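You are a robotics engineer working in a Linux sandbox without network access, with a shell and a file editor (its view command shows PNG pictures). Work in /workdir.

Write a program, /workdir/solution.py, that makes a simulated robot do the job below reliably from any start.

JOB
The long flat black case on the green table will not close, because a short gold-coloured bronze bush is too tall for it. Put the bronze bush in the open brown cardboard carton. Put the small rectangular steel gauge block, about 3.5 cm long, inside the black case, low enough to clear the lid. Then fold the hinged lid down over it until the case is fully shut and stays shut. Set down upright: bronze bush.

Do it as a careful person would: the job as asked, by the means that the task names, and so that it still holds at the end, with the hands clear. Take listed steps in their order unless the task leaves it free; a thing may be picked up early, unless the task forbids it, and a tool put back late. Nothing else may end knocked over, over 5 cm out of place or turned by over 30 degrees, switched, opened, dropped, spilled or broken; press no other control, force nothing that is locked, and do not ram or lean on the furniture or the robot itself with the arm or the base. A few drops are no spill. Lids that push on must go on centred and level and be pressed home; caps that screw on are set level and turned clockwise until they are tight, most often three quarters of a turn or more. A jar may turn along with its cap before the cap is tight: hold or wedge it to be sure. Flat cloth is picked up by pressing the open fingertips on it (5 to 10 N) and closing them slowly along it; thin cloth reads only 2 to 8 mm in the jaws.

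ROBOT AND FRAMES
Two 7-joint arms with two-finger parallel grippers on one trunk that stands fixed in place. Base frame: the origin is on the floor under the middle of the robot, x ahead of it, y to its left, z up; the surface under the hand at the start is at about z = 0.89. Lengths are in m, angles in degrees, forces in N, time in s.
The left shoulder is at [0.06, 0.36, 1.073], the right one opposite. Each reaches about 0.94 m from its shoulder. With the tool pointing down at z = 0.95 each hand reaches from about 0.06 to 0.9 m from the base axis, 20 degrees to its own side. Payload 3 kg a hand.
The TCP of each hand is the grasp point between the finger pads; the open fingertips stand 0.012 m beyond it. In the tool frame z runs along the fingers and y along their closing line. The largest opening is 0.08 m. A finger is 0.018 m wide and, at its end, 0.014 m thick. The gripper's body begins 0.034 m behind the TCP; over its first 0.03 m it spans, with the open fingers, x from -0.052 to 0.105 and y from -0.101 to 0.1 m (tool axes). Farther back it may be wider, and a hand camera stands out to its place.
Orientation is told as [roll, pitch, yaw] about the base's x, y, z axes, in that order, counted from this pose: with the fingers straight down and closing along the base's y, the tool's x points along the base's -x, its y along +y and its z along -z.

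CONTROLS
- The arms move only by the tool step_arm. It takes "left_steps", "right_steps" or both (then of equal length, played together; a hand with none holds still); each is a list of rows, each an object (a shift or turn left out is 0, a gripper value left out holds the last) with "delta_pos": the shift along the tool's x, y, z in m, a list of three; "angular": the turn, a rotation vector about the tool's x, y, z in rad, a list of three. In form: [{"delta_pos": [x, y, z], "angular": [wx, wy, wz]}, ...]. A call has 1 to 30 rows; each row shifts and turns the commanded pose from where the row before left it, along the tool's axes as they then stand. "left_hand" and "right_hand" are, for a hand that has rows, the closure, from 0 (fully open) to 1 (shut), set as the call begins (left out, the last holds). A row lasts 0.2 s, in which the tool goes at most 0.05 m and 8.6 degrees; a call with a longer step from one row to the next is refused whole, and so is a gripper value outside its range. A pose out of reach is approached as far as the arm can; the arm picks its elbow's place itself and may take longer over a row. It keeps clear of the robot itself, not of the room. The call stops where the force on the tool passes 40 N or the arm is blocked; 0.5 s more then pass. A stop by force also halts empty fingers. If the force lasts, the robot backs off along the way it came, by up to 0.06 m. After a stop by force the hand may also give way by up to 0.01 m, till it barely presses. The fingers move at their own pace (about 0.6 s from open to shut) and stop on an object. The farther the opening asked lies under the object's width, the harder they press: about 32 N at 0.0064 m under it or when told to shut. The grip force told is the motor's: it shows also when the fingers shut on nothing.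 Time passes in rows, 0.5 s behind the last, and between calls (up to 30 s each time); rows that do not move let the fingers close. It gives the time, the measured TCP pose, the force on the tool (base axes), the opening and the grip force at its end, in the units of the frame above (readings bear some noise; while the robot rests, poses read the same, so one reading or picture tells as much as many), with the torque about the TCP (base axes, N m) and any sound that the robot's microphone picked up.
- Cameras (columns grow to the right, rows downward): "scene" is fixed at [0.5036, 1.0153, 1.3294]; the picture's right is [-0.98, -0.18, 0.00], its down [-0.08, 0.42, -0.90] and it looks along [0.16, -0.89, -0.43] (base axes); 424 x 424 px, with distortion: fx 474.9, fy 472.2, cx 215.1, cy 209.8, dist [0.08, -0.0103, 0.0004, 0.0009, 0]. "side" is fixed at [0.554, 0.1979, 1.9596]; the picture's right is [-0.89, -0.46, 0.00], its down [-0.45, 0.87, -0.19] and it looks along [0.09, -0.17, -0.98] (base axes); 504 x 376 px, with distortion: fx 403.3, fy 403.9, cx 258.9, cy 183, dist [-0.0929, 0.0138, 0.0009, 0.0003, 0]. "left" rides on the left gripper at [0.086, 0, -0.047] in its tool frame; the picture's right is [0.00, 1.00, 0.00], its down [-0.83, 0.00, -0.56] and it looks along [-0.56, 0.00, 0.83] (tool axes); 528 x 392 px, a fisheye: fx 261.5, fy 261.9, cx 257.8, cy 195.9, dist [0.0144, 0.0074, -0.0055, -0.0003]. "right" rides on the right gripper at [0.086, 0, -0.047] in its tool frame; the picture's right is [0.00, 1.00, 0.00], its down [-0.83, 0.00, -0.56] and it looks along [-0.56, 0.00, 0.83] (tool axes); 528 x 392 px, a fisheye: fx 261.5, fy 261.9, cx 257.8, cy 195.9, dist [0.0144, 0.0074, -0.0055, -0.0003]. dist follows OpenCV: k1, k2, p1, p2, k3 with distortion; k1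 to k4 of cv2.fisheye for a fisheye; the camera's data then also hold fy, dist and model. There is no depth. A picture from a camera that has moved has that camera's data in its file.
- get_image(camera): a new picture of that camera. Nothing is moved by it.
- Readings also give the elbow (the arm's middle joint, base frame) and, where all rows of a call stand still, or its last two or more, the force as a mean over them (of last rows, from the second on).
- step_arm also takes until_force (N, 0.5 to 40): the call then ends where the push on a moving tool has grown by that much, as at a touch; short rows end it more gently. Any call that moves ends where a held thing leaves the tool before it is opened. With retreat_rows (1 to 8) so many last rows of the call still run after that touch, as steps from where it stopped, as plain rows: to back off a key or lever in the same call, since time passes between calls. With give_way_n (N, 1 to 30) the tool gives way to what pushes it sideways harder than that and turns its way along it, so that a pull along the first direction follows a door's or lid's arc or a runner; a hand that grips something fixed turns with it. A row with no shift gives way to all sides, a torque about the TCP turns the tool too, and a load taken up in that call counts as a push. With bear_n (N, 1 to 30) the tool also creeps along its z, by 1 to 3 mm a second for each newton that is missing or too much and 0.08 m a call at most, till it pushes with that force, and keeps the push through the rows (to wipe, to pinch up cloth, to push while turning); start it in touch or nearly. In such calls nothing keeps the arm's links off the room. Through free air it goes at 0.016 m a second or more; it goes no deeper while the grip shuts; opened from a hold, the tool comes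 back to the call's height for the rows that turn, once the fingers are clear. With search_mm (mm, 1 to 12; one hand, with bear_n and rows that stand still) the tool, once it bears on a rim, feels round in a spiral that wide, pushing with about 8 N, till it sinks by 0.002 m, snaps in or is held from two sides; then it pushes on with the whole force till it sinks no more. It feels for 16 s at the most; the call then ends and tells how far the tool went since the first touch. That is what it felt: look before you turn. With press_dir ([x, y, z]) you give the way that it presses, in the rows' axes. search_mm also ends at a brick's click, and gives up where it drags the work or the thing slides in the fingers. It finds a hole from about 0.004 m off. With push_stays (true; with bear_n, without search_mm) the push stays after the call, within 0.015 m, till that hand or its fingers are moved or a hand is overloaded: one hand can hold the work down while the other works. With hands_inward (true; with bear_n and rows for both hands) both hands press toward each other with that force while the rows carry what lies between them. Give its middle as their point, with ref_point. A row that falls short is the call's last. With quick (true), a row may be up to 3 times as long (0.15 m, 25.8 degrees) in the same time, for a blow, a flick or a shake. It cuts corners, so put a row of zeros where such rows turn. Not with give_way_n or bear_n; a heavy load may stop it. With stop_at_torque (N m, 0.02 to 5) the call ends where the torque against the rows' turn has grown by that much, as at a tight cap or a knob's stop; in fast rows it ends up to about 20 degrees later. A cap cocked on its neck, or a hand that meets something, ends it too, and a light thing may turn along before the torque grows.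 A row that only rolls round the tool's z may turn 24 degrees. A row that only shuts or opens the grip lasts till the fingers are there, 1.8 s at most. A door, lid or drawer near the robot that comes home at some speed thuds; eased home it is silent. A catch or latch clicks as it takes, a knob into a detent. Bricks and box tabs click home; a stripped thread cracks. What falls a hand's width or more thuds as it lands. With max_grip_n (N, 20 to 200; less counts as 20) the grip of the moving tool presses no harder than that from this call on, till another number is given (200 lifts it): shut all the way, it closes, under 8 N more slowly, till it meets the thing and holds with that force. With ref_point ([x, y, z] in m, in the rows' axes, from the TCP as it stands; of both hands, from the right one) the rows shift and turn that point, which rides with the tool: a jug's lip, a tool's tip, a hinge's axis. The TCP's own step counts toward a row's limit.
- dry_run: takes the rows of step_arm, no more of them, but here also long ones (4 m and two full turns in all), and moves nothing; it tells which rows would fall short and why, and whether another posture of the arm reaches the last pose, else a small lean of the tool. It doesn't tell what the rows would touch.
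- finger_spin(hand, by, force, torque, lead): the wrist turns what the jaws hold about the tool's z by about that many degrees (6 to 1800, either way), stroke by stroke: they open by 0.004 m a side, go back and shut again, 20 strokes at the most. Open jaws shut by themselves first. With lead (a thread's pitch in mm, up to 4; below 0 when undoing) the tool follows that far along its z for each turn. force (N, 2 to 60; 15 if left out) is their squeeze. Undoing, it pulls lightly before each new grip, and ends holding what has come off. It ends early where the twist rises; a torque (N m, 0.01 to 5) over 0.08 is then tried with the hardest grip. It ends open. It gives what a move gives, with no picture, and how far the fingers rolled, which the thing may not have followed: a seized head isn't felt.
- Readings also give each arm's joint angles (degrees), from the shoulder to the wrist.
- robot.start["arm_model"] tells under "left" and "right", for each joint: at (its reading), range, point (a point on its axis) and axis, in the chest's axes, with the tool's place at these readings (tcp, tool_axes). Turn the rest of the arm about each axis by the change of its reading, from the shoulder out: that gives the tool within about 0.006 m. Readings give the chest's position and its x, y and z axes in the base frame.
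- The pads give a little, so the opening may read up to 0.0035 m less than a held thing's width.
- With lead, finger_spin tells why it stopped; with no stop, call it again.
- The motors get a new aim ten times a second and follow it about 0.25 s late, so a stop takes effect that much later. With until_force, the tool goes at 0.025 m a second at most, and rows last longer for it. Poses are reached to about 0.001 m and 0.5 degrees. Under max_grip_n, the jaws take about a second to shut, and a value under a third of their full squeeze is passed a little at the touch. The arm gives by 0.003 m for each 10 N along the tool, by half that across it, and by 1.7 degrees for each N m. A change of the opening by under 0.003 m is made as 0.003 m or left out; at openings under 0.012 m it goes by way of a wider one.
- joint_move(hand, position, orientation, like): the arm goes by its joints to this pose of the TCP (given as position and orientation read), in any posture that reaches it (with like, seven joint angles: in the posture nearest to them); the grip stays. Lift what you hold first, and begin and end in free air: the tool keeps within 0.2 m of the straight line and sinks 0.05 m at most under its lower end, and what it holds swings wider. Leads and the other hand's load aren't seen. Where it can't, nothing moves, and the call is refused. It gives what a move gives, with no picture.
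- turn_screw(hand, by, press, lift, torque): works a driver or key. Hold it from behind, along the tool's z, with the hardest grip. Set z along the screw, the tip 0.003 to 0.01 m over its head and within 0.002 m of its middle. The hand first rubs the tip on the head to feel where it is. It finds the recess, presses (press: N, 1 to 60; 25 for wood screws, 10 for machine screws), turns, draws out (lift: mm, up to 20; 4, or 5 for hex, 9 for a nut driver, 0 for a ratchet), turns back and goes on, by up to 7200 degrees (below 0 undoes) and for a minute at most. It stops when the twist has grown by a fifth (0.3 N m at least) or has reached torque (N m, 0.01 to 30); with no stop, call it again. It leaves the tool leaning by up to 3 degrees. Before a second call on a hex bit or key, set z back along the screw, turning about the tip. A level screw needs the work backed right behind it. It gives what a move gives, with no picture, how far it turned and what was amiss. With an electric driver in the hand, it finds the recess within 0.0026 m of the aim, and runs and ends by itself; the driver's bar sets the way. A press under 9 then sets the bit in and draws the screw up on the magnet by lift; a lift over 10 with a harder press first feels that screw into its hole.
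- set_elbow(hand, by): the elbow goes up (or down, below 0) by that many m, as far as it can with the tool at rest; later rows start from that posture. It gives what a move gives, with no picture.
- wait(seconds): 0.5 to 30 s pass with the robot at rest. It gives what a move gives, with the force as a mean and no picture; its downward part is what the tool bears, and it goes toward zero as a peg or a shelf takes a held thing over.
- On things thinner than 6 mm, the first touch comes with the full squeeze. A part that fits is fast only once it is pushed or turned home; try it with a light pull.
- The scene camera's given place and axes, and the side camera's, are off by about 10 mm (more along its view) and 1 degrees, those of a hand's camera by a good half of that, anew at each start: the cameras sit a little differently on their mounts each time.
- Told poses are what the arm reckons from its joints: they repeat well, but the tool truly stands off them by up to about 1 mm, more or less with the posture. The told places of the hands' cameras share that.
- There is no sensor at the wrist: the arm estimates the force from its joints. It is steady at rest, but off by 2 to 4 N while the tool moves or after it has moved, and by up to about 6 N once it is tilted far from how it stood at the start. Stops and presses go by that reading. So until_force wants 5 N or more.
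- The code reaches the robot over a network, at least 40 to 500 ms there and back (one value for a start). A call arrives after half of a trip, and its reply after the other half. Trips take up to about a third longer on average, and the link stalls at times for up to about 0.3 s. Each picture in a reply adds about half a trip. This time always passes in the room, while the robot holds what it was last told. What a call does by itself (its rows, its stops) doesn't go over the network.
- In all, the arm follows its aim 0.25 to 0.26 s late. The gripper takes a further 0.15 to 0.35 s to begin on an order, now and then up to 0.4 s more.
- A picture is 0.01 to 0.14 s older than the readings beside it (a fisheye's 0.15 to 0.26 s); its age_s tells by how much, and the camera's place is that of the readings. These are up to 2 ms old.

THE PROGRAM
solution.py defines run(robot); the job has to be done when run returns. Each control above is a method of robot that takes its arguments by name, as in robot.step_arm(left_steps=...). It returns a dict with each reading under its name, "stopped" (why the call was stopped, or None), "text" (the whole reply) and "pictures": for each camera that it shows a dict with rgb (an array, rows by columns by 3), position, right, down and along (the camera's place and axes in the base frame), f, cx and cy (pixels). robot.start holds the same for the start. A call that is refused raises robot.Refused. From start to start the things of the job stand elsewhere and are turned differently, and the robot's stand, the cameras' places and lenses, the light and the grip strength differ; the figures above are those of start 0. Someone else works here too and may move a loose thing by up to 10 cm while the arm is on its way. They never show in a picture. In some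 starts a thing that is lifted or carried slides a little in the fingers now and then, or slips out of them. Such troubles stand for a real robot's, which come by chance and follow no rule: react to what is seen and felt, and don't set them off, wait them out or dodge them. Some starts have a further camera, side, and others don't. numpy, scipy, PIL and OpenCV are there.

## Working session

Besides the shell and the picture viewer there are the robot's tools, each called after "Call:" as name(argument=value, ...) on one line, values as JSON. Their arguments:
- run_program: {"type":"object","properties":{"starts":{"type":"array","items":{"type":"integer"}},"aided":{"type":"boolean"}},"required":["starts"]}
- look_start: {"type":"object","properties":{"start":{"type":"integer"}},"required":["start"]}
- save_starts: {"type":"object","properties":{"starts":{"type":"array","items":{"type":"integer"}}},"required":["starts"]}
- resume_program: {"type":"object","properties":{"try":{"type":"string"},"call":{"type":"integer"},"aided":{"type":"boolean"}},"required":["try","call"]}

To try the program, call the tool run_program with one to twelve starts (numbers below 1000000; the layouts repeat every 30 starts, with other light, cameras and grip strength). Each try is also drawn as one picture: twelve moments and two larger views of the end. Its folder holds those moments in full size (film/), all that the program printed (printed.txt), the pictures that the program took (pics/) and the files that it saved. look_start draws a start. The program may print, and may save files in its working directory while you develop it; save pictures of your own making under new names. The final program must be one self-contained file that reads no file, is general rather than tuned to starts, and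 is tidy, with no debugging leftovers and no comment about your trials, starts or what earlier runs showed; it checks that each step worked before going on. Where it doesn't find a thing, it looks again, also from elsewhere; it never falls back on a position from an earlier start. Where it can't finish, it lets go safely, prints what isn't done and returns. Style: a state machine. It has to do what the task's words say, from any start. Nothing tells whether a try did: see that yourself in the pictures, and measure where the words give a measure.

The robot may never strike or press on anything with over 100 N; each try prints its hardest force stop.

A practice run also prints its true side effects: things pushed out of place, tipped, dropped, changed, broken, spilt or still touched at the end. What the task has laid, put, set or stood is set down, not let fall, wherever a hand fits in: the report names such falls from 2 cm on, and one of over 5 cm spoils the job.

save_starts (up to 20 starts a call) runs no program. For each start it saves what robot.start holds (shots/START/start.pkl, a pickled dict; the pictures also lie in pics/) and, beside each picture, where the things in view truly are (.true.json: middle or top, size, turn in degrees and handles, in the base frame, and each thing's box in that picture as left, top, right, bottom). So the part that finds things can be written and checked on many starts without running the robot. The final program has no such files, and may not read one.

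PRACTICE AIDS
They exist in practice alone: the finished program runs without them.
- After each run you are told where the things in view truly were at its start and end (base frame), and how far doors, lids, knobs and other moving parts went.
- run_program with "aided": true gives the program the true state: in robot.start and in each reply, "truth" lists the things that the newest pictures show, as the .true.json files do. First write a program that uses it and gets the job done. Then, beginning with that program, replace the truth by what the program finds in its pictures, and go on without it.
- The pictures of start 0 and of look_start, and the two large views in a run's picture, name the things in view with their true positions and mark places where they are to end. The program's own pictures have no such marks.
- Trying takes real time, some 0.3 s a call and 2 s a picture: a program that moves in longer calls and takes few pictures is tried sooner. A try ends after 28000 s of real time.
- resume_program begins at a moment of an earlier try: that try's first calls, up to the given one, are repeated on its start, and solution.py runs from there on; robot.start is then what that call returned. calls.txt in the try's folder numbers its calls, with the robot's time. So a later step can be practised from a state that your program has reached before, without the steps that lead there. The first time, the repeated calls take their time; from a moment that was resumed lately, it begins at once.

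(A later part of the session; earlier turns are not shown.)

```bash
cd /workdir && ls && cat build.sh && wc -l src/*.py && cat src/p1_head.py src/p2_view.py
```

```text
__pycache__
build.sh
camlib.py
collect.py
data
dev.py
devlog.py
ed.py
exp1.py
exp_base.py
lay.py
mont.py
pics
runs
shots
solution.py
src
start0
summ.py
t_bottle.py
t_cal.py
t_crop.py
t_crop2.py
t_find.py
t_part.py
t_plan.py
t_show.py
t_tray.py
#!/bin/bash
cd /workdir; cat src/p*.py > solution.py
if [ "$1" != final ]; then cat devlog.py >> solution.py; fi
if [ -n "$2" ]; then cat $2 >> solution.py; fi
python3 -m py_compile solution.py && wc -l solution.py
  136 src/p1_head.py
  232 src/p2_view.py
  305 src/p3_things.py
  174 src/p4_scene.py
  202 src/p5_arm.py
  186 src/p6_plan.py
  305 src/p7_job.py
 1540 total
"""Bush into the carton, gauge block into the case, lid shut.

The hand cameras are first calibrated on the table's texture. Things are then found by fitting
their outlines to several pictures, and every move is planned against a model of the hand, the
arm's reach and the things on the table. A state machine (class Job) does the steps in order,
looks again before each one and checks it afterwards.
"""
import itertools
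from collections import Counter
from dataclasses import dataclass, replace
from enum import Enum
from functools import cached_property, lru_cache

import cv2
import numpy as np
from scipy.optimize import least_squares
from scipy.spatial.transform import Rotation

UP = np.array([0.0, 0.0, 1.0])
TABLE_Z = 0.89

# Sizes of the things, in m.
CASE_SIZE = (0.28, 0.10, 0.018)
CASE_WALL, CASE_FLOOR, LID_THICKNESS = 0.006, 0.004, 0.012
LID_OPEN = 105.0
CARTON_SIZE = (0.36, 0.17, 0.06)
CARTON_WALL, CARTON_FLOOR = 0.005, 0.003
BUSH_DIAMETER, BUSH_HEIGHT = 0.023, 0.025
BLOCK_LENGTH, BLOCK_SIDES = 0.035, (0.009, 0.014)
SMALL_THING_HEIGHT = 0.026
TRAY_HEIGHT, TRAY_SHADOW = 0.09, 0.028
BOTTLE_HEIGHT, BOTTLE_LABEL_HEIGHT = 0.21, 0.11

# The robot, in m and degrees.
SHOULDERS = {"left": np.array([0.06, 0.36, 1.073]), "right": np.array([0.06, -0.36, 1.073])}
REACH, ARM_LENGTH = 0.94, 0.7194            # from the shoulder to the TCP and to the wrist
WRIST_BACK, WRIST_OFFSET = 0.2077, 0.088    # the wrist's place behind the TCP and beside the tool's axis
TWIST_RANGE = (-205.0, 115.0)
CAMERA_PLACE = np.array([0.086, 0.0, -0.047])
FULL_OPENING, EMPTY_JAWS = 0.08, 0.004
TIP_LENGTH, TIP_HALF_WIDTH = 0.012, 0.009

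# How the work is done.
TIP_GAP = 0.003                             # between the fingertips and the ground at a grasp, in m
LID_CONTACT = 0.083                         # how far from the hinge the fingertips push the lid, in m
LID_STOPS = (100.0, 85.0, 75.0)             # angles at which the lid stays by itself
LID_PRESS = 28.0                            # the hardest press on the lid, in N


# ---------------------------------------------------------------- geometry

def unit(vectors):
    return vectors / np.linalg.norm(vectors, axis=-1, keepdims=True)


def heading(degrees):
    """The level unit vector with this azimuth."""
    angle = np.radians(degrees)
    return np.array([np.cos(angle), np.sin(angle), 0.0])


def azimuth(vector):
    return float(np.degrees(np.arctan2(vector[1], vector[0])))


def wrap(degrees, period=360.0):
    return (degrees + period / 2) % period - period / 2


def level_axes(yaw):
    return np.column_stack([heading(yaw), heading(yaw + 90), UP])


@lru_cache(maxsize=4096)
def tool_axes(closing, lean=0.0):
    """Axes of a hand whose fingers close along a level line with the azimuth `closing`.

    The hand leans about that line, toward its camera's side if `lean` is positive.
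    """
    y = heading(closing)
    angle = np.radians(lean)
    z = -np.cos(angle) * UP - np.sin(angle) * heading(closing + 90)
    return np.column_stack([np.cross(y, z), y, z])


def nearest_shoulder(points):
    """How far points are from the nearer shoulder, seen from above."""
    return np.min([np.linalg.norm((points - shoulder)[..., :2], axis=-1) for shoulder in SHOULDERS.values()], axis=0)


@dataclass(frozen=True, eq=False)
class Pose:
    p: np.ndarray
    axes: np.ndarray

    def shifted(self, shift):
        return Pose(self.p + shift, self.axes)

    def backed(self, distance):
        return self.shifted(-distance * self.axes[:, 2])

    def to_base(self, points):
        return np.asarray(points) @ self.axes.T + self.p

    def to_local(self, points):
        return (np.asarray(points) - self.p) @ self.axes

    def turn_to(self, other):
        return Rotation.from_matrix(self.axes.T @ other.axes).as_rotvec()

    def toward(self, other, share):
        turn = Rotation.from_rotvec(share * self.turn_to(other)).as_matrix()
        return Pose(self.p + share * (other.p - self.p), self.axes @ turn)


CUBE = np.array(list(itertools.product((-1.0, 1.0), repeat=3)))


@dataclass(frozen=True, eq=False)
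class Box:
    pose: Pose
    half: np.ndarray

    @staticmethod
    def spanning(frame, low, high):
        """The box between two corners that are given in a frame."""
        low, high = np.array(low), np.array(high)
        return Box(Pose(frame.to_base((low + high) / 2), frame.axes), (high - low) / 2)

    def corners(self):
        return self.pose.to_base(CUBE * self.half)

    def distance(self, points):
        """Signed distance of points from the surface."""
        excess = np.abs(self.pose.to_local(points)) - self.half
        return np.linalg.norm(np.maximum(excess, 0), axis=-1) + np.minimum(excess.max(axis=-1), 0)


# ---------------------------------------------------------------- pictures

class Camera:
    """A hand's camera. `mount` is how it truly sits against its told place: turn, then shift."""

    def __init__(self):
        self.mount = np.zeros(6)


@dataclass(frozen=True, eq=False)
class Grid:
    """A level raster; its columns run along the base's x and its rows along the base's y."""
    corner: np.ndarray
    step: float
    shape: tuple

    @staticmethod
    def around(centre, radius, step):
        count = int(2 * radius / step) + 1
        return Grid(np.asarray(centre)[:2] - radius, step, (count, count))

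    def points(self, z=TABLE_Z):
        rows, columns = np.indices(self.shape)
        return self.place(np.stack([columns, rows], axis=-1), z)

    def place(self, cells, z=TABLE_Z):
        xy = self.corner + self.step * np.asarray(cells, float)
        return np.concatenate([xy, np.full(xy.shape[:-1] + (1,), z)], axis=-1)

    def cell(self, points):
        return (np.asarray(points)[..., :2] - self.corner) / self.step

    def read(self, image, points, outside=0.0):
        columns, rows = np.moveaxis(np.round(self.cell(points)).astype(int), -1, 0)
        inside = (rows >= 0) & (rows < self.shape[0]) & (columns >= 0) & (columns < self.shape[1])
        return np.where(inside, image[rows * inside, columns * inside], outside)

    def distance_to(self, mask):
        """For each cell, how far the nearest cell of a mask is, in m."""
        cells = cv2.distanceTransform((~mask).astype(np.uint8), cv2.DIST_L2, 5)
        return np.minimum(cells * self.step, 1.0)

    def fill(self, outlines):
        """The share of each cell that convex outlines cover."""
        cover = np.zeros(self.shape, np.uint8)
        for outline in outlines:
            cells = np.clip(self.cell(outline), -4000, 4000)
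            hull = cv2.convexHull(np.round(cells * 16).astype(np.int32))
            cv2.fillConvexPoly(cover, hull, 255, cv2.LINE_AA, 4)
        return cover.astype(np.float32) / 255


def ramp(values, low, high):
    """0 at `low`, 1 at `high`, straight between them."""
    return np.clip((values - low) / (high - low), 0, 1).astype(np.float32)


def disc(radius):
    return cv2.getStructuringElement(cv2.MORPH_ELLIPSE, (2 * int(radius) + 1,) * 2)


def grow(mask, cells):
    return cv2.dilate(mask.astype(np.uint8), disc(cells)) > 0


def without_specks(mask, cells):
    return cv2.morphologyEx(mask.astype(np.uint8), cv2.MORPH_OPEN, disc(cells)) > 0


class View:
    """One picture of a hand's camera, with its colours measured against the table's green."""

    def __init__(self, camera, picture, hand, opening, load=None):
        self.camera = camera
        self.lens = picture
        axes = np.column_stack([picture["right"], picture["down"], picture["along"]])
        self.told = Pose(np.array(picture["position"]), Rotation.from_matrix(axes).as_matrix())
        self.usable = self._usable_pixels(hand, opening, load)

        rgb = cv2.GaussianBlur(picture["rgb"].astype(np.float32), (0, 0), 0.6) + 6
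        red, green, blue = np.moveaxis(np.log(rgb), -1, 0)
        self.greenness = green - red
        self.yellowness = (red + green) / 2 - blue
        self.light = np.log(rgb.mean(axis=-1))
        table = self.usable & (self.greenness > 0.25) & (green > blue) & (self.light > np.log(70))
        if table.sum() > 2000:
            self.light = self.light - np.median(self.light[table])
            self.yellowness = self.yellowness - np.median(self.yellowness[table])
            self.greenness = self.greenness / np.median(self.greenness[table])
        else:
            self.light = self.light - np.log(140)
            self.greenness = self.greenness / 0.45

    def _usable_pixels(self, hand, opening, load):
        """Leaves out the lens's dark corners and the hand's own fingers, body and load."""
        shape = self.lens["rgb"].shape[:2]
        rows, columns = np.indices(shape)
        hidden = np.hypot(columns - self.lens["cx"], rows - self.lens["cy"]) > 0.425 * np.hypot(*shape)
        hidden = hidden.astype(np.uint8)
        gap = opening / 2
        parts = [((-0.02, y, -0.1), (0.024, y + 0.04, -0.03)) for y in np.arange(-0.1, 0.09, 0.04)]
        for sign in (-1, 1):
            parts.append(((-0.014, sign * (gap - 0.007), -0.016), (0.014, sign * (gap + 0.02), 0.018)))
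            parts.append(((-0.014, sign * (gap - 0.002), -0.036), (0.015, sign * (gap + 0.033), -0.004)))
        if load is not None:
            parts.append((load.min(axis=0) - 0.008, load.max(axis=0) + 0.008))
        for low, high in parts:
            pixels = self.project(Box.spanning(hand, low, high).corners())
            cv2.fillConvexPoly(hidden, cv2.convexHull(pixels.astype(np.int32)), 1)
        return hidden == 0

    def pose(self, mount=None):
        mount = self.camera.mount if mount is None else mount
        return Pose(self.told.to_base(mount[3:]), self.told.axes @ Rotation.from_rotvec(mount[:3]).as_matrix())

    def project(self, points):
        local = self.pose().to_local(points)
        off_axis = np.hypot(local[..., 0], local[..., 1]) + 1e-9
        angle = np.minimum(np.arctan2(off_axis, local[..., 2]), 1.6)
        bent = angle * np.polyval([*self.lens["dist"][3::-1], 1.0], angle ** 2)
        focal = np.array([self.lens["f"], self.lens["fy"]])
        return local[..., :2] * (bent / off_axis)[..., None] * focal + [self.lens["cx"], self.lens["cy"]]

    def cast(self, points, z=TABLE_Z):
        """Where the lines of sight through points meet a level plane."""
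        eye = self.pose().p
        rays = np.asarray(points) - eye
        return eye + rays * ((eye[2] - z) / np.maximum(-rays[..., 2:], 1e-3))

    def rectify(self, grid, *images, z=TABLE_Z):
        """Which cells of a level plane the picture shows, and the images as they fall on them."""
        pixels = self.project(grid.points(z)).astype(np.float32)
        usable, *planes = (cv2.remap(image.astype(np.float32), pixels, None, cv2.INTER_LINEAR)
                           for image in (self.usable, *images))
        return usable > 0.99, *planes

    def covered_by(self, grid, solids, z=TABLE_Z):
        """The share of each cell that convex solids, given by their corners, hide."""
        return grid.fill([self.cast(corners, z) for corners in solids])

    # How much each pixel looks like a material, from 0 to 1.

    def green(self):
        return ramp(self.greenness, 0.35, 0.7) * ramp(self.light, -1.2, -0.9)

    def grey(self):
        return (ramp(self.greenness, 0.55, 0.3) * ramp(self.greenness, -0.65, -0.4)
                * ramp(self.yellowness, 0.19, 0.09) * ramp(self.yellowness, -0.5, -0.35))

    def black(self):
        """Dark green counts half: it may be a shadow, or a glossy wall that mirrors the table."""
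        dark = ramp(self.light, -0.65, -0.95) * (0.5 + 0.5 * ramp(self.greenness, 0.8, 0.45))
        return np.maximum(dark * ramp(self.greenness, -1.1, -0.7), self.grey() * ramp(self.light, 0.15, -0.15))

    def brown(self):
        return ramp(self.yellowness, 0.25, 0.45) * ramp(self.greenness, 0.15, -0.1)

    def paper(self):
        return self.grey() * ramp(self.light, -0.15, 0.1)

    def blue(self):
        return ramp(self.yellowness, -0.25, -0.4) * ramp(self.light, -0.9, -0.6)

    def gold(self):
        return ramp(self.yellowness, 0.25, 0.5) * ramp(self.greenness, 0.6, 0.35) * ramp(self.greenness, -1.9, -1.5)


def match_spots(first, second, slack):
    """Pairs of table points at which two views put the same spot, at most `slack` m apart."""
    grid = Grid.around((first.pose().p + second.pose().p) / 2, 0.36, 0.0015)
    half, reach = 11, int(slack / grid.step)
    textures, shared = [], np.ones(grid.shape, bool)
    for view in (first, second):
        seen, greenness, flat = view.rectify(grid, view.greenness, view.green() + ramp(view.light, -0.1, 0.1))
        eye = view.pose().p
        steep = np.linalg.norm(grid.points()[..., :2] - eye[:2], axis=-1) < 1.5 * (eye[2] - TABLE_Z)
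        mostly_green = cv2.blur(greenness, (2 * half + 1, 2 * half + 1)) > 0.45
        shared &= steep & mostly_green & ~grow(~seen | (flat < 0.3) | (greenness < -0.25), half + 2)
        textures.append(cv2.GaussianBlur(greenness, (0, 0), 1.2))
    spots = cv2.goodFeaturesToTrack(textures[0], 60, 0.002, 10, mask=shared.astype(np.uint8), blockSize=7)
    pairs = []
    for column, row in np.zeros((0, 2), int) if spots is None else spots[:, 0].astype(int):
        span = half + reach
        if min(column, row) < span or max(column, row) >= grid.shape[0] - span:
            continue
        patch = textures[0][row - half:row + half + 1, column - half:column + half + 1]
        field = textures[1][row - span:row + span + 1, column - span:column + span + 1]
        fit = cv2.matchTemplate(field, patch, cv2.TM_CCOEFF_NORMED)
        _, best, _, (x, y) = cv2.minMaxLoc(fit)
        if best > 0.7 and 0 < x < 2 * reach and 0 < y < 2 * reach:
            fine = [(a - c) / min(2 * (a - 2 * b + c), -1e-6) for a, b, c in (fit[y, x - 1:x + 2], fit[y - 1:y + 2, x])]
            pairs.append(grid.place([(column, row), (column + x - reach + fine[0], row + y - reach + fine[1])]))
    return np.array(pairs).reshape(-1, 2, 3)


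def calibrate(views):
    """Sets the cameras' mounts so that the views agree on where the table's spots are.

    Returns how far off a place seen by each camera may still be, in m.
    """
    cameras = list(dict.fromkeys(view.camera for view in views))
    usual = np.tile([0.01, 0.01, 0.01, 0.005, 0.005, 0.005], len(cameras))
    noise = 0.0008

    def landing(view, rays, mounts):
        eye = view.pose(mounts.reshape(-1, 6)[cameras.index(view.camera)])
        rays = rays @ eye.axes.T
        return eye.p[:2] + rays[:, :2] * (TABLE_Z - eye.p[2]) / rays[:, 2:]

    def misfit(mounts, matches, tolerance):
        terms = [mounts / usual]
        for first, first_rays, second, second_rays in matches:
            gaps = landing(first, first_rays, mounts) - landing(second, second_rays, mounts)
            size = np.sum(gaps ** 2, axis=1, keepdims=True) / tolerance ** 2 + 1e-12
            terms.append((gaps * np.sqrt(np.log1p(size) / size) / noise).ravel())
        return np.concatenate(terms)

    mounts = np.concatenate([camera.mount for camera in cameras])
    for slack, tolerances in ((0.03, (0.01, 0.003)), (0.006, (0.001,))):
        matches = []
        for first, second in itertools.combinations(views, 2):
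            pairs = match_spots(first, second, slack)
            matches.append((first, first.pose().to_local(pairs[:, 0]), second, second.pose().to_local(pairs[:, 1])))
        for tolerance in tolerances:
            result = least_squares(misfit, mounts, x_scale=usual, args=(matches, tolerance))
            mounts = result.x
        for camera, mount in zip(cameras, mounts.reshape(-1, 6)):
            camera.mount = mount
    spread = np.sqrt(np.diag(np.linalg.inv(result.jac.T @ result.jac))).reshape(-1, 6)
    return {camera: float(np.linalg.norm(row[3:])) for camera, row in zip(cameras, spread)}
```

```bash
cd /workdir && cat src/p3_things.py
```

```text
# ---------------------------------------------------------------- the things

@dataclass(frozen=True)
class Thing:
    x: float
    y: float
    yaw: float

    @property
    def frame(self):
        """On the table under the thing's middle, with x along its length."""
        return Pose(np.array([self.x, self.y, TABLE_Z]), level_axes(self.yaw))

    def changed(self, field, change):
        return replace(self, **{field: getattr(self, field) + change})

    def gap_to(self, other):
        return float(np.hypot(self.x - other.x, self.y - other.y))


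@dataclass(frozen=True)
class Container(Thing):
    def body(self):
        length, width, height = self.size
        return Box.spanning(self.frame, (-length / 2, -width / 2, 0), (length / 2, width / 2, height))

    def solids(self):
        return [self.body().corners()]

    def walls(self):
        x, y, height = self.size[0] / 2, self.size[1] / 2, self.size[2]
        return [Box.spanning(self.frame, (*low, 0), (*high, height)) for low, high in (
            ((-x, -y), (x, self.wall - y)), ((-x, y - self.wall), (x, y)),
            ((-x, -y), (self.wall - x, y)), ((x - self.wall, -y), (x, y)))]

    def depth_inside(self, points):
        """How far points lie inside the walls, seen from above."""
        local = np.abs(self.frame.to_local(points))[..., :2]
        return np.min(np.array(self.size[:2]) / 2 - self.wall - local, axis=-1)

    def holds(self, thing):
        return bool(self.depth_inside(thing.frame.p) > 0)


@dataclass(frozen=True)
class Carton(Container):
    size, wall, floor = CARTON_SIZE, CARTON_WALL, TABLE_Z + CARTON_FLOOR
    material, fit_steps = staticmethod(View.brown), dict(x=0.008, y=0.008, yaw=3.0)


@dataclass(frozen=True)
class Case(Container):
    """Its frame's y points from the hinge to the front; `lid` is the lid's angle, 0 when shut."""
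    lid: float = LID_OPEN
    size, wall, floor = CASE_SIZE, CASE_WALL, TABLE_Z + CASE_FLOOR
    material, fit_steps = staticmethod(View.black), dict(x=0.008, y=0.008, yaw=3.0, lid=6.0)

    @property
    def lid_frame(self):
        """At the middle of the hinge, with y toward the lid's free edge and z out of its top."""
        tilt = Rotation.from_euler("x", self.lid, degrees=True).as_matrix()
        return Pose(self.frame.to_base((0, -self.size[1] / 2, self.size[2])), self.frame.axes @ tilt)

    def slab(self):
        length, width, _ = self.size
        return Box.spanning(self.lid_frame, (-length / 2, 0, 0), (length / 2, width, LID_THICKNESS))

    def tab(self):
        length, width, _ = self.size
        return Box.spanning(self.lid_frame, (length / 2, 0.3 * width, 0.002), (length / 2 + 0.016, 0.7 * width, 0.01))

    def solids(self):
        return [self.body().corners(), self.slab().corners()]


@dataclass(frozen=True)
class Block(Thing):
    """The gauge block, lying on one of its long faces."""
    floor: float = TABLE_Z
    height: float = BLOCK_SIDES[1]
    name, material, upright = "gauge block", staticmethod(View.grey), True
    bulk, gaps = 0.01, 0.002    # radii: of a disc that is too wide for it, and of gaps in its colour

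    @property
    def width(self):
        return sum(BLOCK_SIDES) - self.height

    def solids(self):
        x, y, z = BLOCK_LENGTH / 2, self.width / 2, self.floor - TABLE_Z
        return [Box.spanning(self.frame, (-x, -y, z), (x, y, z + self.height)).corners()]

    def face(self):
        """The part that has the thing's own colour: the sides only mirror the table."""
        return [self.solids()[0][1::2]]

    def postures(self):
        return [replace(self, yaw=yaw, height=height) for height in BLOCK_SIDES[::-1] for yaw in range(0, 180, 20)]


@dataclass(frozen=True)
class Bush(Thing):
    """The bronze bush; when it lies on its side, `yaw` is the azimuth of its axis."""
    floor: float = TABLE_Z
    upright: bool = True
    name, material = "bronze bush", staticmethod(View.gold)
    bulk, gaps = 0.017, 0.009

    @property
    def height(self):
        return BUSH_HEIGHT if self.upright else BUSH_DIAMETER

    def solids(self):
        ring = [BUSH_DIAMETER / 2 * heading(angle) + end * BUSH_HEIGHT / 2 * UP
                for end in (-1, 1) for angle in range(0, 360, 20)]
        local = np.array(ring) if self.upright else np.array(ring)[:, ::-1]
        return [self.frame.to_base(local + (self.floor - TABLE_Z + self.height / 2) * UP)]

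    def face(self):
        return self.solids()

    def postures(self):
        return [replace(self, upright=True)] + [replace(self, yaw=yaw, upright=False) for yaw in range(0, 180, 30)]


# ---------------------------------------------------------------- finding them

def climb(thing, score, steps, rounds):
    """Changes the fields named in `steps` for as long as the score grows, in ever finer steps."""
    best = score(thing)
    for scale in 0.5 ** np.arange(rounds):
        for _ in range(12):
            before = best
            for field, step in steps.items():
                for change in (step * scale, -step * scale):
                    trial = thing.changed(field, change)
                    value = score(trial)
                    if value > best:
                        thing, best = trial, value
                        break
            if best == before:
                break
    return thing, best


def workspace(step):
    return Grid.around((0.5, 0.0), 0.9, step)


def rectangles(views, material, size, count=3):
    """The likeliest places (x, y, yaw) of a box of this size and material."""
    grid = workspace(0.006)
    least = np.full(grid.shape, 2.0, np.float32)
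    for view in views:
        seen, share = view.rectify(grid, material(view), z=TABLE_Z + size[2] / 2)
        least = np.where(seen, np.minimum(least, share), least)
    votes = np.where(least > 1, 0, 2 * least - 1).astype(np.float32)
    around = Grid.around((0, 0), 0.27, grid.step).points(0)
    best, best_yaw = np.full(grid.shape, -1.0), np.zeros(grid.shape)
    for yaw in range(0, 180, 6):
        beyond = np.max(np.abs(around @ level_axes(yaw))[..., :2] - np.array(size[:2]) / 2, axis=-1)
        inner, outer = beyond < 0, (beyond > 0.006) & (beyond < 0.036)
        score = cv2.filter2D(votes, -1, (inner / inner.sum() - outer / outer.sum()).astype(np.float32))
        best_yaw[score > best] = yaw
        best = np.maximum(best, score)
    return [(*grid.place(cell)[:2], best_yaw[cell[1], cell[0]]) for cell in peaks(best, count, 15, 0.5)]


def peaks(image, count, spacing, least):
    """The (column, row) of an image's highest peaks."""
    image, found = image.astype(np.float32), []
    while len(found) < count:
        _, height, _, cell = cv2.minMaxLoc(image)
        if height < least:
            break
        found.append(cell)
        cv2.circle(image, cell, spacing, -1.0, -1)
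    return found


def fit_container(guess, views, in_front=()):
    """Fits a container's outline to the pictures.

    Returns it with a score: how much more of the material lies inside the outline than around it.
    """
    corners = np.vstack(guess.solids())
    z = corners[:, 2].max()
    maps = []
    for view in views:
        if view.pose().p[2] > z + 0.04:
            outline = view.cast(corners, z)[:, :2]
            radius = np.ptp(outline, axis=0).max() / 2 + 0.05
            grid = Grid.around((outline.min(axis=0) + outline.max(axis=0)) / 2, radius, radius / 130)
            seen, share = view.rectify(grid, guess.material(view), z=z)
            weight = seen * (1 - view.covered_by(grid, in_front, z))
            maps.append((view, grid, weight, weight * (2 * share - 1)))

    def agreement(thing):
        solids = thing.solids()
        return sum(float(np.vdot(view.covered_by(grid, solids, z), votes)) for view, grid, _, votes in maps)

    thing, _ = climb(guess, agreement, guess.fit_steps, 5)
    sums = np.zeros((2, 2))
    for view, grid, weight, votes in maps:
        inner = view.covered_by(grid, thing.solids(), z) > 0.5
        for row, region in zip(sums, (inner, grow(inner, 8) & ~grow(inner, 2))):
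            row += votes[region].sum(), weight[region].sum()
    means = sums[:, 0] / (sums[:, 1] + 300)
    return thing, float(means[0] - means[1]) / 2


def best_of(fits, least):
    thing, score = max(fits, key=lambda fit: fit[1], default=(None, 0.0))
    return thing if score > least else None


def find_case(views, earlier=None):
    """An earlier sighting tells the hinge's side, which the outline of a shut case does not."""
    guesses = [Case(x, y, yaw + turn) for x, y, yaw in rectangles(views, View.black, CASE_SIZE, 2) for turn in (0, 180)]
    if earlier:
        guesses = [replace(guess, lid=lid) for guess in [earlier, *guesses] for lid in (LID_OPEN, 70.0, 5.0)
                   if abs(wrap(guess.yaw - earlier.yaw)) < 90]
    return best_of([fit_container(guess, views) for guess in guesses], 0.4)


def find_carton(views, in_front=()):
    guesses = [Carton(*place) for place in rectangles(views, View.brown, CARTON_SIZE, 2)]
    return best_of([fit_container(guess, views, in_front) for guess in guesses], 0.6)


def sharpness(eye, points):
    """How well a camera shows level things at these points, from 0 to 1."""
    sight = eye - points
    return np.clip(0.25 * sight[..., 2] / np.sum(sight ** 2, axis=-1), 0, 1) ** 2


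def standing_out(view, grid, z, part):
    """Which cells the view shows, and how much each belongs to a small patch of the part's material."""
    seen, share, *channels = view.rectify(grid, part.material(view), view.greenness / 0.7, view.light / 0.7,
                                          view.yellowness / 0.5, z=z)
    brush = disc(part.bulk / grid.step)
    contrast = np.zeros(grid.shape, np.float32)
    for channel in channels:
        ground = [cv2.morphologyEx(cv2.morphologyEx(channel, first, brush), second, brush)
                  for first, second in itertools.permutations((cv2.MORPH_OPEN, cv2.MORPH_CLOSE))]
        contrast += (channel - sum(ground) / 2) ** 2
    narrow = share - cv2.morphologyEx(share, cv2.MORPH_OPEN, brush)
    share = seen * np.maximum(narrow, share * ramp(np.sqrt(contrast), 0.3, 0.8))
    return seen, cv2.morphologyEx(share, cv2.MORPH_CLOSE, disc(part.gaps / grid.step))


def fit_part(guess, views, in_front, any_posture=True):
    """Fits a small part to the pictures. Returns it with a score from 0 to 1."""
    z = guess.floor + guess.height
    grid = Grid.around(guess.frame.p, 0.065, 0.001)
    maps = []
    for view in views:
        open_sight = view.rectify(grid, z=z)[0] * (1 - view.covered_by(grid, in_front, z))
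        inner = view.covered_by(grid, guess.face(), z)
        if np.vdot(inner, open_sight) > 0.7 * inner.sum():
            share = standing_out(view, grid, z, guess)[1] * open_sight
            maps.append((view, float(sharpness(view.pose().p, guess.frame.p)), open_sight, share))
    total = sum(weight for _, weight, _, _ in maps)
    if total < 0.05:
        return guess, 0.0

    def overlap(part):
        """The overlap of the part's face and the cells that stand out, over their union nearby."""
        face, solids, value = part.face(), part.solids(), 0.0
        for view, weight, open_sight, share in maps:
            inner = view.covered_by(grid, face, z) * open_sight
            whole = view.covered_by(grid, solids, z)
            around = np.minimum(4 * cv2.blur(whole, (17, 17)), 1) * (1 - whole)
            value += weight * np.vdot(inner, share) / (inner.sum() + np.vdot(around, share) + 1)
        return float(value / total)

    def spill(part, direction):
        """How much the patch goes on beyond the part in a direction, as it does on a longer thing."""
        shift = 0.011 * heading(part.yaw + direction)
        beyond, value = replace(part, x=part.x + shift[0], y=part.y + shift[1]), 0.0
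        for view, weight, open_sight, share in maps:
            strip = view.covered_by(grid, beyond.face(), z) * ~grow(view.covered_by(grid, part.solids(), z) > 0, 2)
            value += weight * np.vdot(strip, share) / (np.vdot(strip, open_sight) + 10)
        return float(value / total)

    starts = sorted(guess.postures(), key=overlap)[-3:] if any_posture else [guess]
    part, score = max((climb(start, overlap, dict(x=0.003, y=0.003, yaw=10.0), 4) for start in starts),
                      key=lambda fit: fit[1])
    return part, score * (1 - max(spill(part, direction) for direction in range(0, 360, 45)) ** 2)


def spot_parts(part, views, grid, allowed, in_front, count):
    """Places among the allowed cells where such a part may lie, the likeliest first."""
    z = part.floor + part.height
    votes, weights = np.zeros(grid.shape, np.float32), np.full(grid.shape, 0.05, np.float32)
    for view in views:
        seen, share = standing_out(view, grid, z, part)
        weight = seen * (1 - view.covered_by(grid, in_front, z)) * sharpness(view.pose().p, grid.points(z))
        votes += weight * share
        weights += weight
    mean = votes / weights
    blobs = cv2.GaussianBlur(mean, (0, 0), 0.005 / grid.step) - cv2.GaussianBlur(mean, (0, 0), 0.016 / grid.step)
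    places = [grid.place(cell) for cell in peaks(blobs * allowed, count, int(0.025 / grid.step), 0.05)]
    return [replace(part, x=x, y=y) for x, y, _ in places]
```

```bash
cd /workdir && cat src/p4_scene.py
```

```text
# ---------------------------------------------------------------- the scene

def mean_over(views, grid, material, in_front=(), z=TABLE_Z):
    """A material's share of each cell, as the mean over the views that show it, and their weight."""
    votes, weights = np.zeros(grid.shape, np.float32), np.zeros(grid.shape, np.float32)
    for view in views:
        seen, share = view.rectify(grid, material(view), z=z)
        seen &= ~grow(view.covered_by(grid, in_front, z) > 0, 1)
        weight = seen * sharpness(view.pose().p, grid.points(z))
        votes += weight * share
        weights += weight
    return votes / (weights + 1e-6), weights


def patches(mask):
    """For each cell of a mask, how many cells its connected patch has."""
    _, labels, sizes, _ = cv2.connectedComponentsWithStats(mask.astype(np.uint8))
    return mask * sizes[labels, cv2.CC_STAT_AREA]


@dataclass(frozen=True, eq=False)
class Table:
    """A map of the table. All but `top` and `coverage` hold each cell's distance from something."""
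    grid: Grid
    top: np.ndarray
    coverage: np.ndarray    # how well the pictures have shown each cell
    room: np.ndarray        # from anything but bare table
    small_things: np.ndarray
    trays: np.ndarray
    bottles: np.ndarray

    @staticmethod
    def seen_in(views, containers):
        def flat(view):
            return np.maximum(ramp(view.greenness, 0.45, 0.75), view.paper())

        def dark(view):
            return ramp(view.light, -0.7, -1.0)

        grid = workspace(0.004)
        green, coverage = mean_over(views, grid, View.green, containers)
        sizes = patches(without_specks(green > 0.6, 2))
        widest = grid.place(np.argwhere((sizes == sizes.max()) & (sizes > 0))[:, ::-1])
        top = grid.fill([np.vstack([widest, *containers])]) > 0.5
        known = top & (coverage > 0)

        small_things = known & without_specks(mean_over(views, grid, flat, containers)[0] < 0.35, 2)
        shade = mean_over(views, grid, dark, containers)[0] > 0.7
        points = grid.points(0)
        nearer = points * (1 - TRAY_SHADOW / np.maximum(np.linalg.norm(points, axis=-1, keepdims=True), 0.1))
        trays = patches(without_specks(grid.read(shade & top, nearer, False) & (green < 0.5), 2)) > 400
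        label, weight = mean_over(views, grid, View.blue, z=TABLE_Z + BOTTLE_LABEL_HEIGHT)
        bottles = grow(without_specks((label > 0.6) & (weight > 0.02), 2), 3)
        taken = without_specks(green < 0.5, 3) | ~known
        return Table(grid, top, coverage, *map(grid.distance_to, (taken, small_things, trays, bottles)))

    def gaps(self, distances, height, points):
        """How far points are from the things of one of the maps, which are so high."""
        aside, above = self.grid.read(distances, points, 1.0), points[..., 2] - TABLE_Z - height
        return np.where(aside > 0, np.hypot(aside, np.maximum(above, 0)), above)


@dataclass(frozen=True, eq=False)
class Floor:
    """A map of the carton's floor."""
    grid: Grid
    room: np.ndarray            # each cell's distance from the walls and from what lies in the carton
    long_things: np.ndarray     # the cells at things that are far longer than a part

    @staticmethod
    def seen_in(views, carton, in_front):
        grid, z = Grid.around(carton.frame.p, 0.21, 0.003), carton.floor + 0.008
        inside = carton.depth_inside(grid.points()) > 0

        def foreign(view):
            seen, greenness, yellowness = view.rectify(grid, view.greenness, view.yellowness, z=z)
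            floor = seen & inside & (view.covered_by(grid, in_front, z) == 0)
            if not floor.any():
                return 1 - view.brown()
            return np.maximum(ramp(np.abs(view.greenness - np.median(greenness[floor])), 0.4, 0.7),
                              ramp(np.abs(view.yellowness - np.median(yellowness[floor])), 0.2, 0.4))

        share, weight = mean_over(views, grid, foreign, in_front, z)
        taken = without_specks((share > 0.4) & inside, 1)
        long_things = patches(grow(taken, 4)) * grid.step ** 2 > 0.0035
        return Floor(grid, grid.distance_to(taken | (weight == 0) | ~inside), long_things)


@dataclass(frozen=True, eq=False)
class Scene:
    case: Case
    carton: Carton
    table: Table = None
    floor: Floor = None

    def mapped(self, views):
        return replace(self, table=Table.seen_in(views, self.case.solids() + self.carton.solids()),
                       floor=Floor.seen_in(views, self.carton, self.in_front(self.carton)))

    @cached_property
    def boxes(self):
        return [*self.case.walls(), self.case.slab(), self.case.tab(), *self.carton.walls()]

    def with_lid(self, angle):
        return replace(self, case=replace(self.case, lid=angle))

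    def container_of(self, part):
        return next((box for box in (self.case, self.carton) if box.holds(part)), None)

    def in_front(self, container):
        """What may hide a part that lies in this container, or on the table if it is None."""
        lid = [self.case.slab().corners(), self.case.tab().corners()]
        if container is None:
            return [*lid, self.case.body().corners(), self.carton.body().corners()]
        other = self.carton if container is self.case else self.case
        return [*lid, other.body().corners(), *(wall.corners() for wall in container.walls())]

    def gaps(self, points, working):
        """How far points of a hand are from the things. Its `working` ones may go down among small things."""
        table = self.table
        tall = np.min([*(box.distance(points) for box in self.boxes), table.gaps(table.trays, TRAY_HEIGHT, points),
                       table.gaps(table.bottles, BOTTLE_HEIGHT, points)], axis=0)
        ground = TABLE_Z + SMALL_THING_HEIGHT * (self.carton.depth_inside(points) > 0)
        low = np.minimum(points[..., 2] - ground, table.gaps(table.small_things, SMALL_THING_HEIGHT, points))
        return np.where(working, tall, np.minimum(tall, low))

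    def in_sight(self, eyes, point):
        """From which of the eyes nothing hides a point."""
        lines = point + np.linspace(0.02, 0.18, 30)[:, None, None] * unit(eyes - point)
        return self.gaps(lines, True).min(axis=0) > 0.008

    def contradicted_by(self, view):
        """Whether a picture shows bare table where the case or the carton should be."""
        for box in (self.case, self.carton):
            grid = Grid.around(box.frame.p, 0.33, 0.003)
            seen, green = view.rectify(grid, view.green())
            bare = seen & (green > 0.8) & (sharpness(view.pose().p, grid.points()) > 0.03)
            for field, step in box.fit_steps.items():
                for change in (-step, step):
                    bare &= view.covered_by(grid, box.changed(field, change).solids()) > 0.99
            if without_specks(bare, 1).sum() * grid.step ** 2 > 0.001:
                return True
        return False

    def search(self, kind, views, near=None):
        """Fits of a kind of part with their scores, the best first; `near` narrows the search."""
        fits = []
        for container in (self.case, self.carton, None):
            if near is not None:
                grid = Grid.around(near, 0.15, 0.002)
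            else:
                grid = Grid.around(container.frame.p, 0.21, 0.002) if container else workspace(0.003)
            points, table, floor = grid.points(), self.table, self.floor
            if container:
                allowed = (container.depth_inside(points) > 0.002) & ~floor.grid.read(floor.long_things, points, False)
            else:
                allowed = ((np.maximum(self.case.depth_inside(points), self.carton.depth_inside(points)) < -0.008)
                           & table.grid.read(grow(table.top, 3) & (table.trays > 0), points, False))
            allowed &= nearest_shoulder(points) < REACH + 0.02
            if allowed.any():
                sample, in_front = kind(0, 0, 0, container.floor if container else TABLE_Z), self.in_front(container)
                guesses = spot_parts(sample, views, grid, allowed, in_front, 4 if near is None else 2)
                fits += [fit_part(guess, views, in_front) for guess in guesses]
        return sorted(fits, key=lambda fit: -fit[1])

    def blind_spots(self, count):
        """The places within reach that the pictures of the table have shown least well."""
        table, points = self.table, self.table.grid.points()
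        outside = np.maximum(self.case.depth_inside(points), self.carton.depth_inside(points)) < -0.015
        open_table = table.top & outside & (table.trays > 0.01) & (nearest_shoulder(points) < REACH)
        need = cv2.GaussianBlur(open_table * ramp(table.coverage, 1.5, 0.0), (0, 0), 8) * open_table
        return [table.grid.place(cell) for cell in peaks(need, count, int(0.15 / table.grid.step), 0.02)]
```

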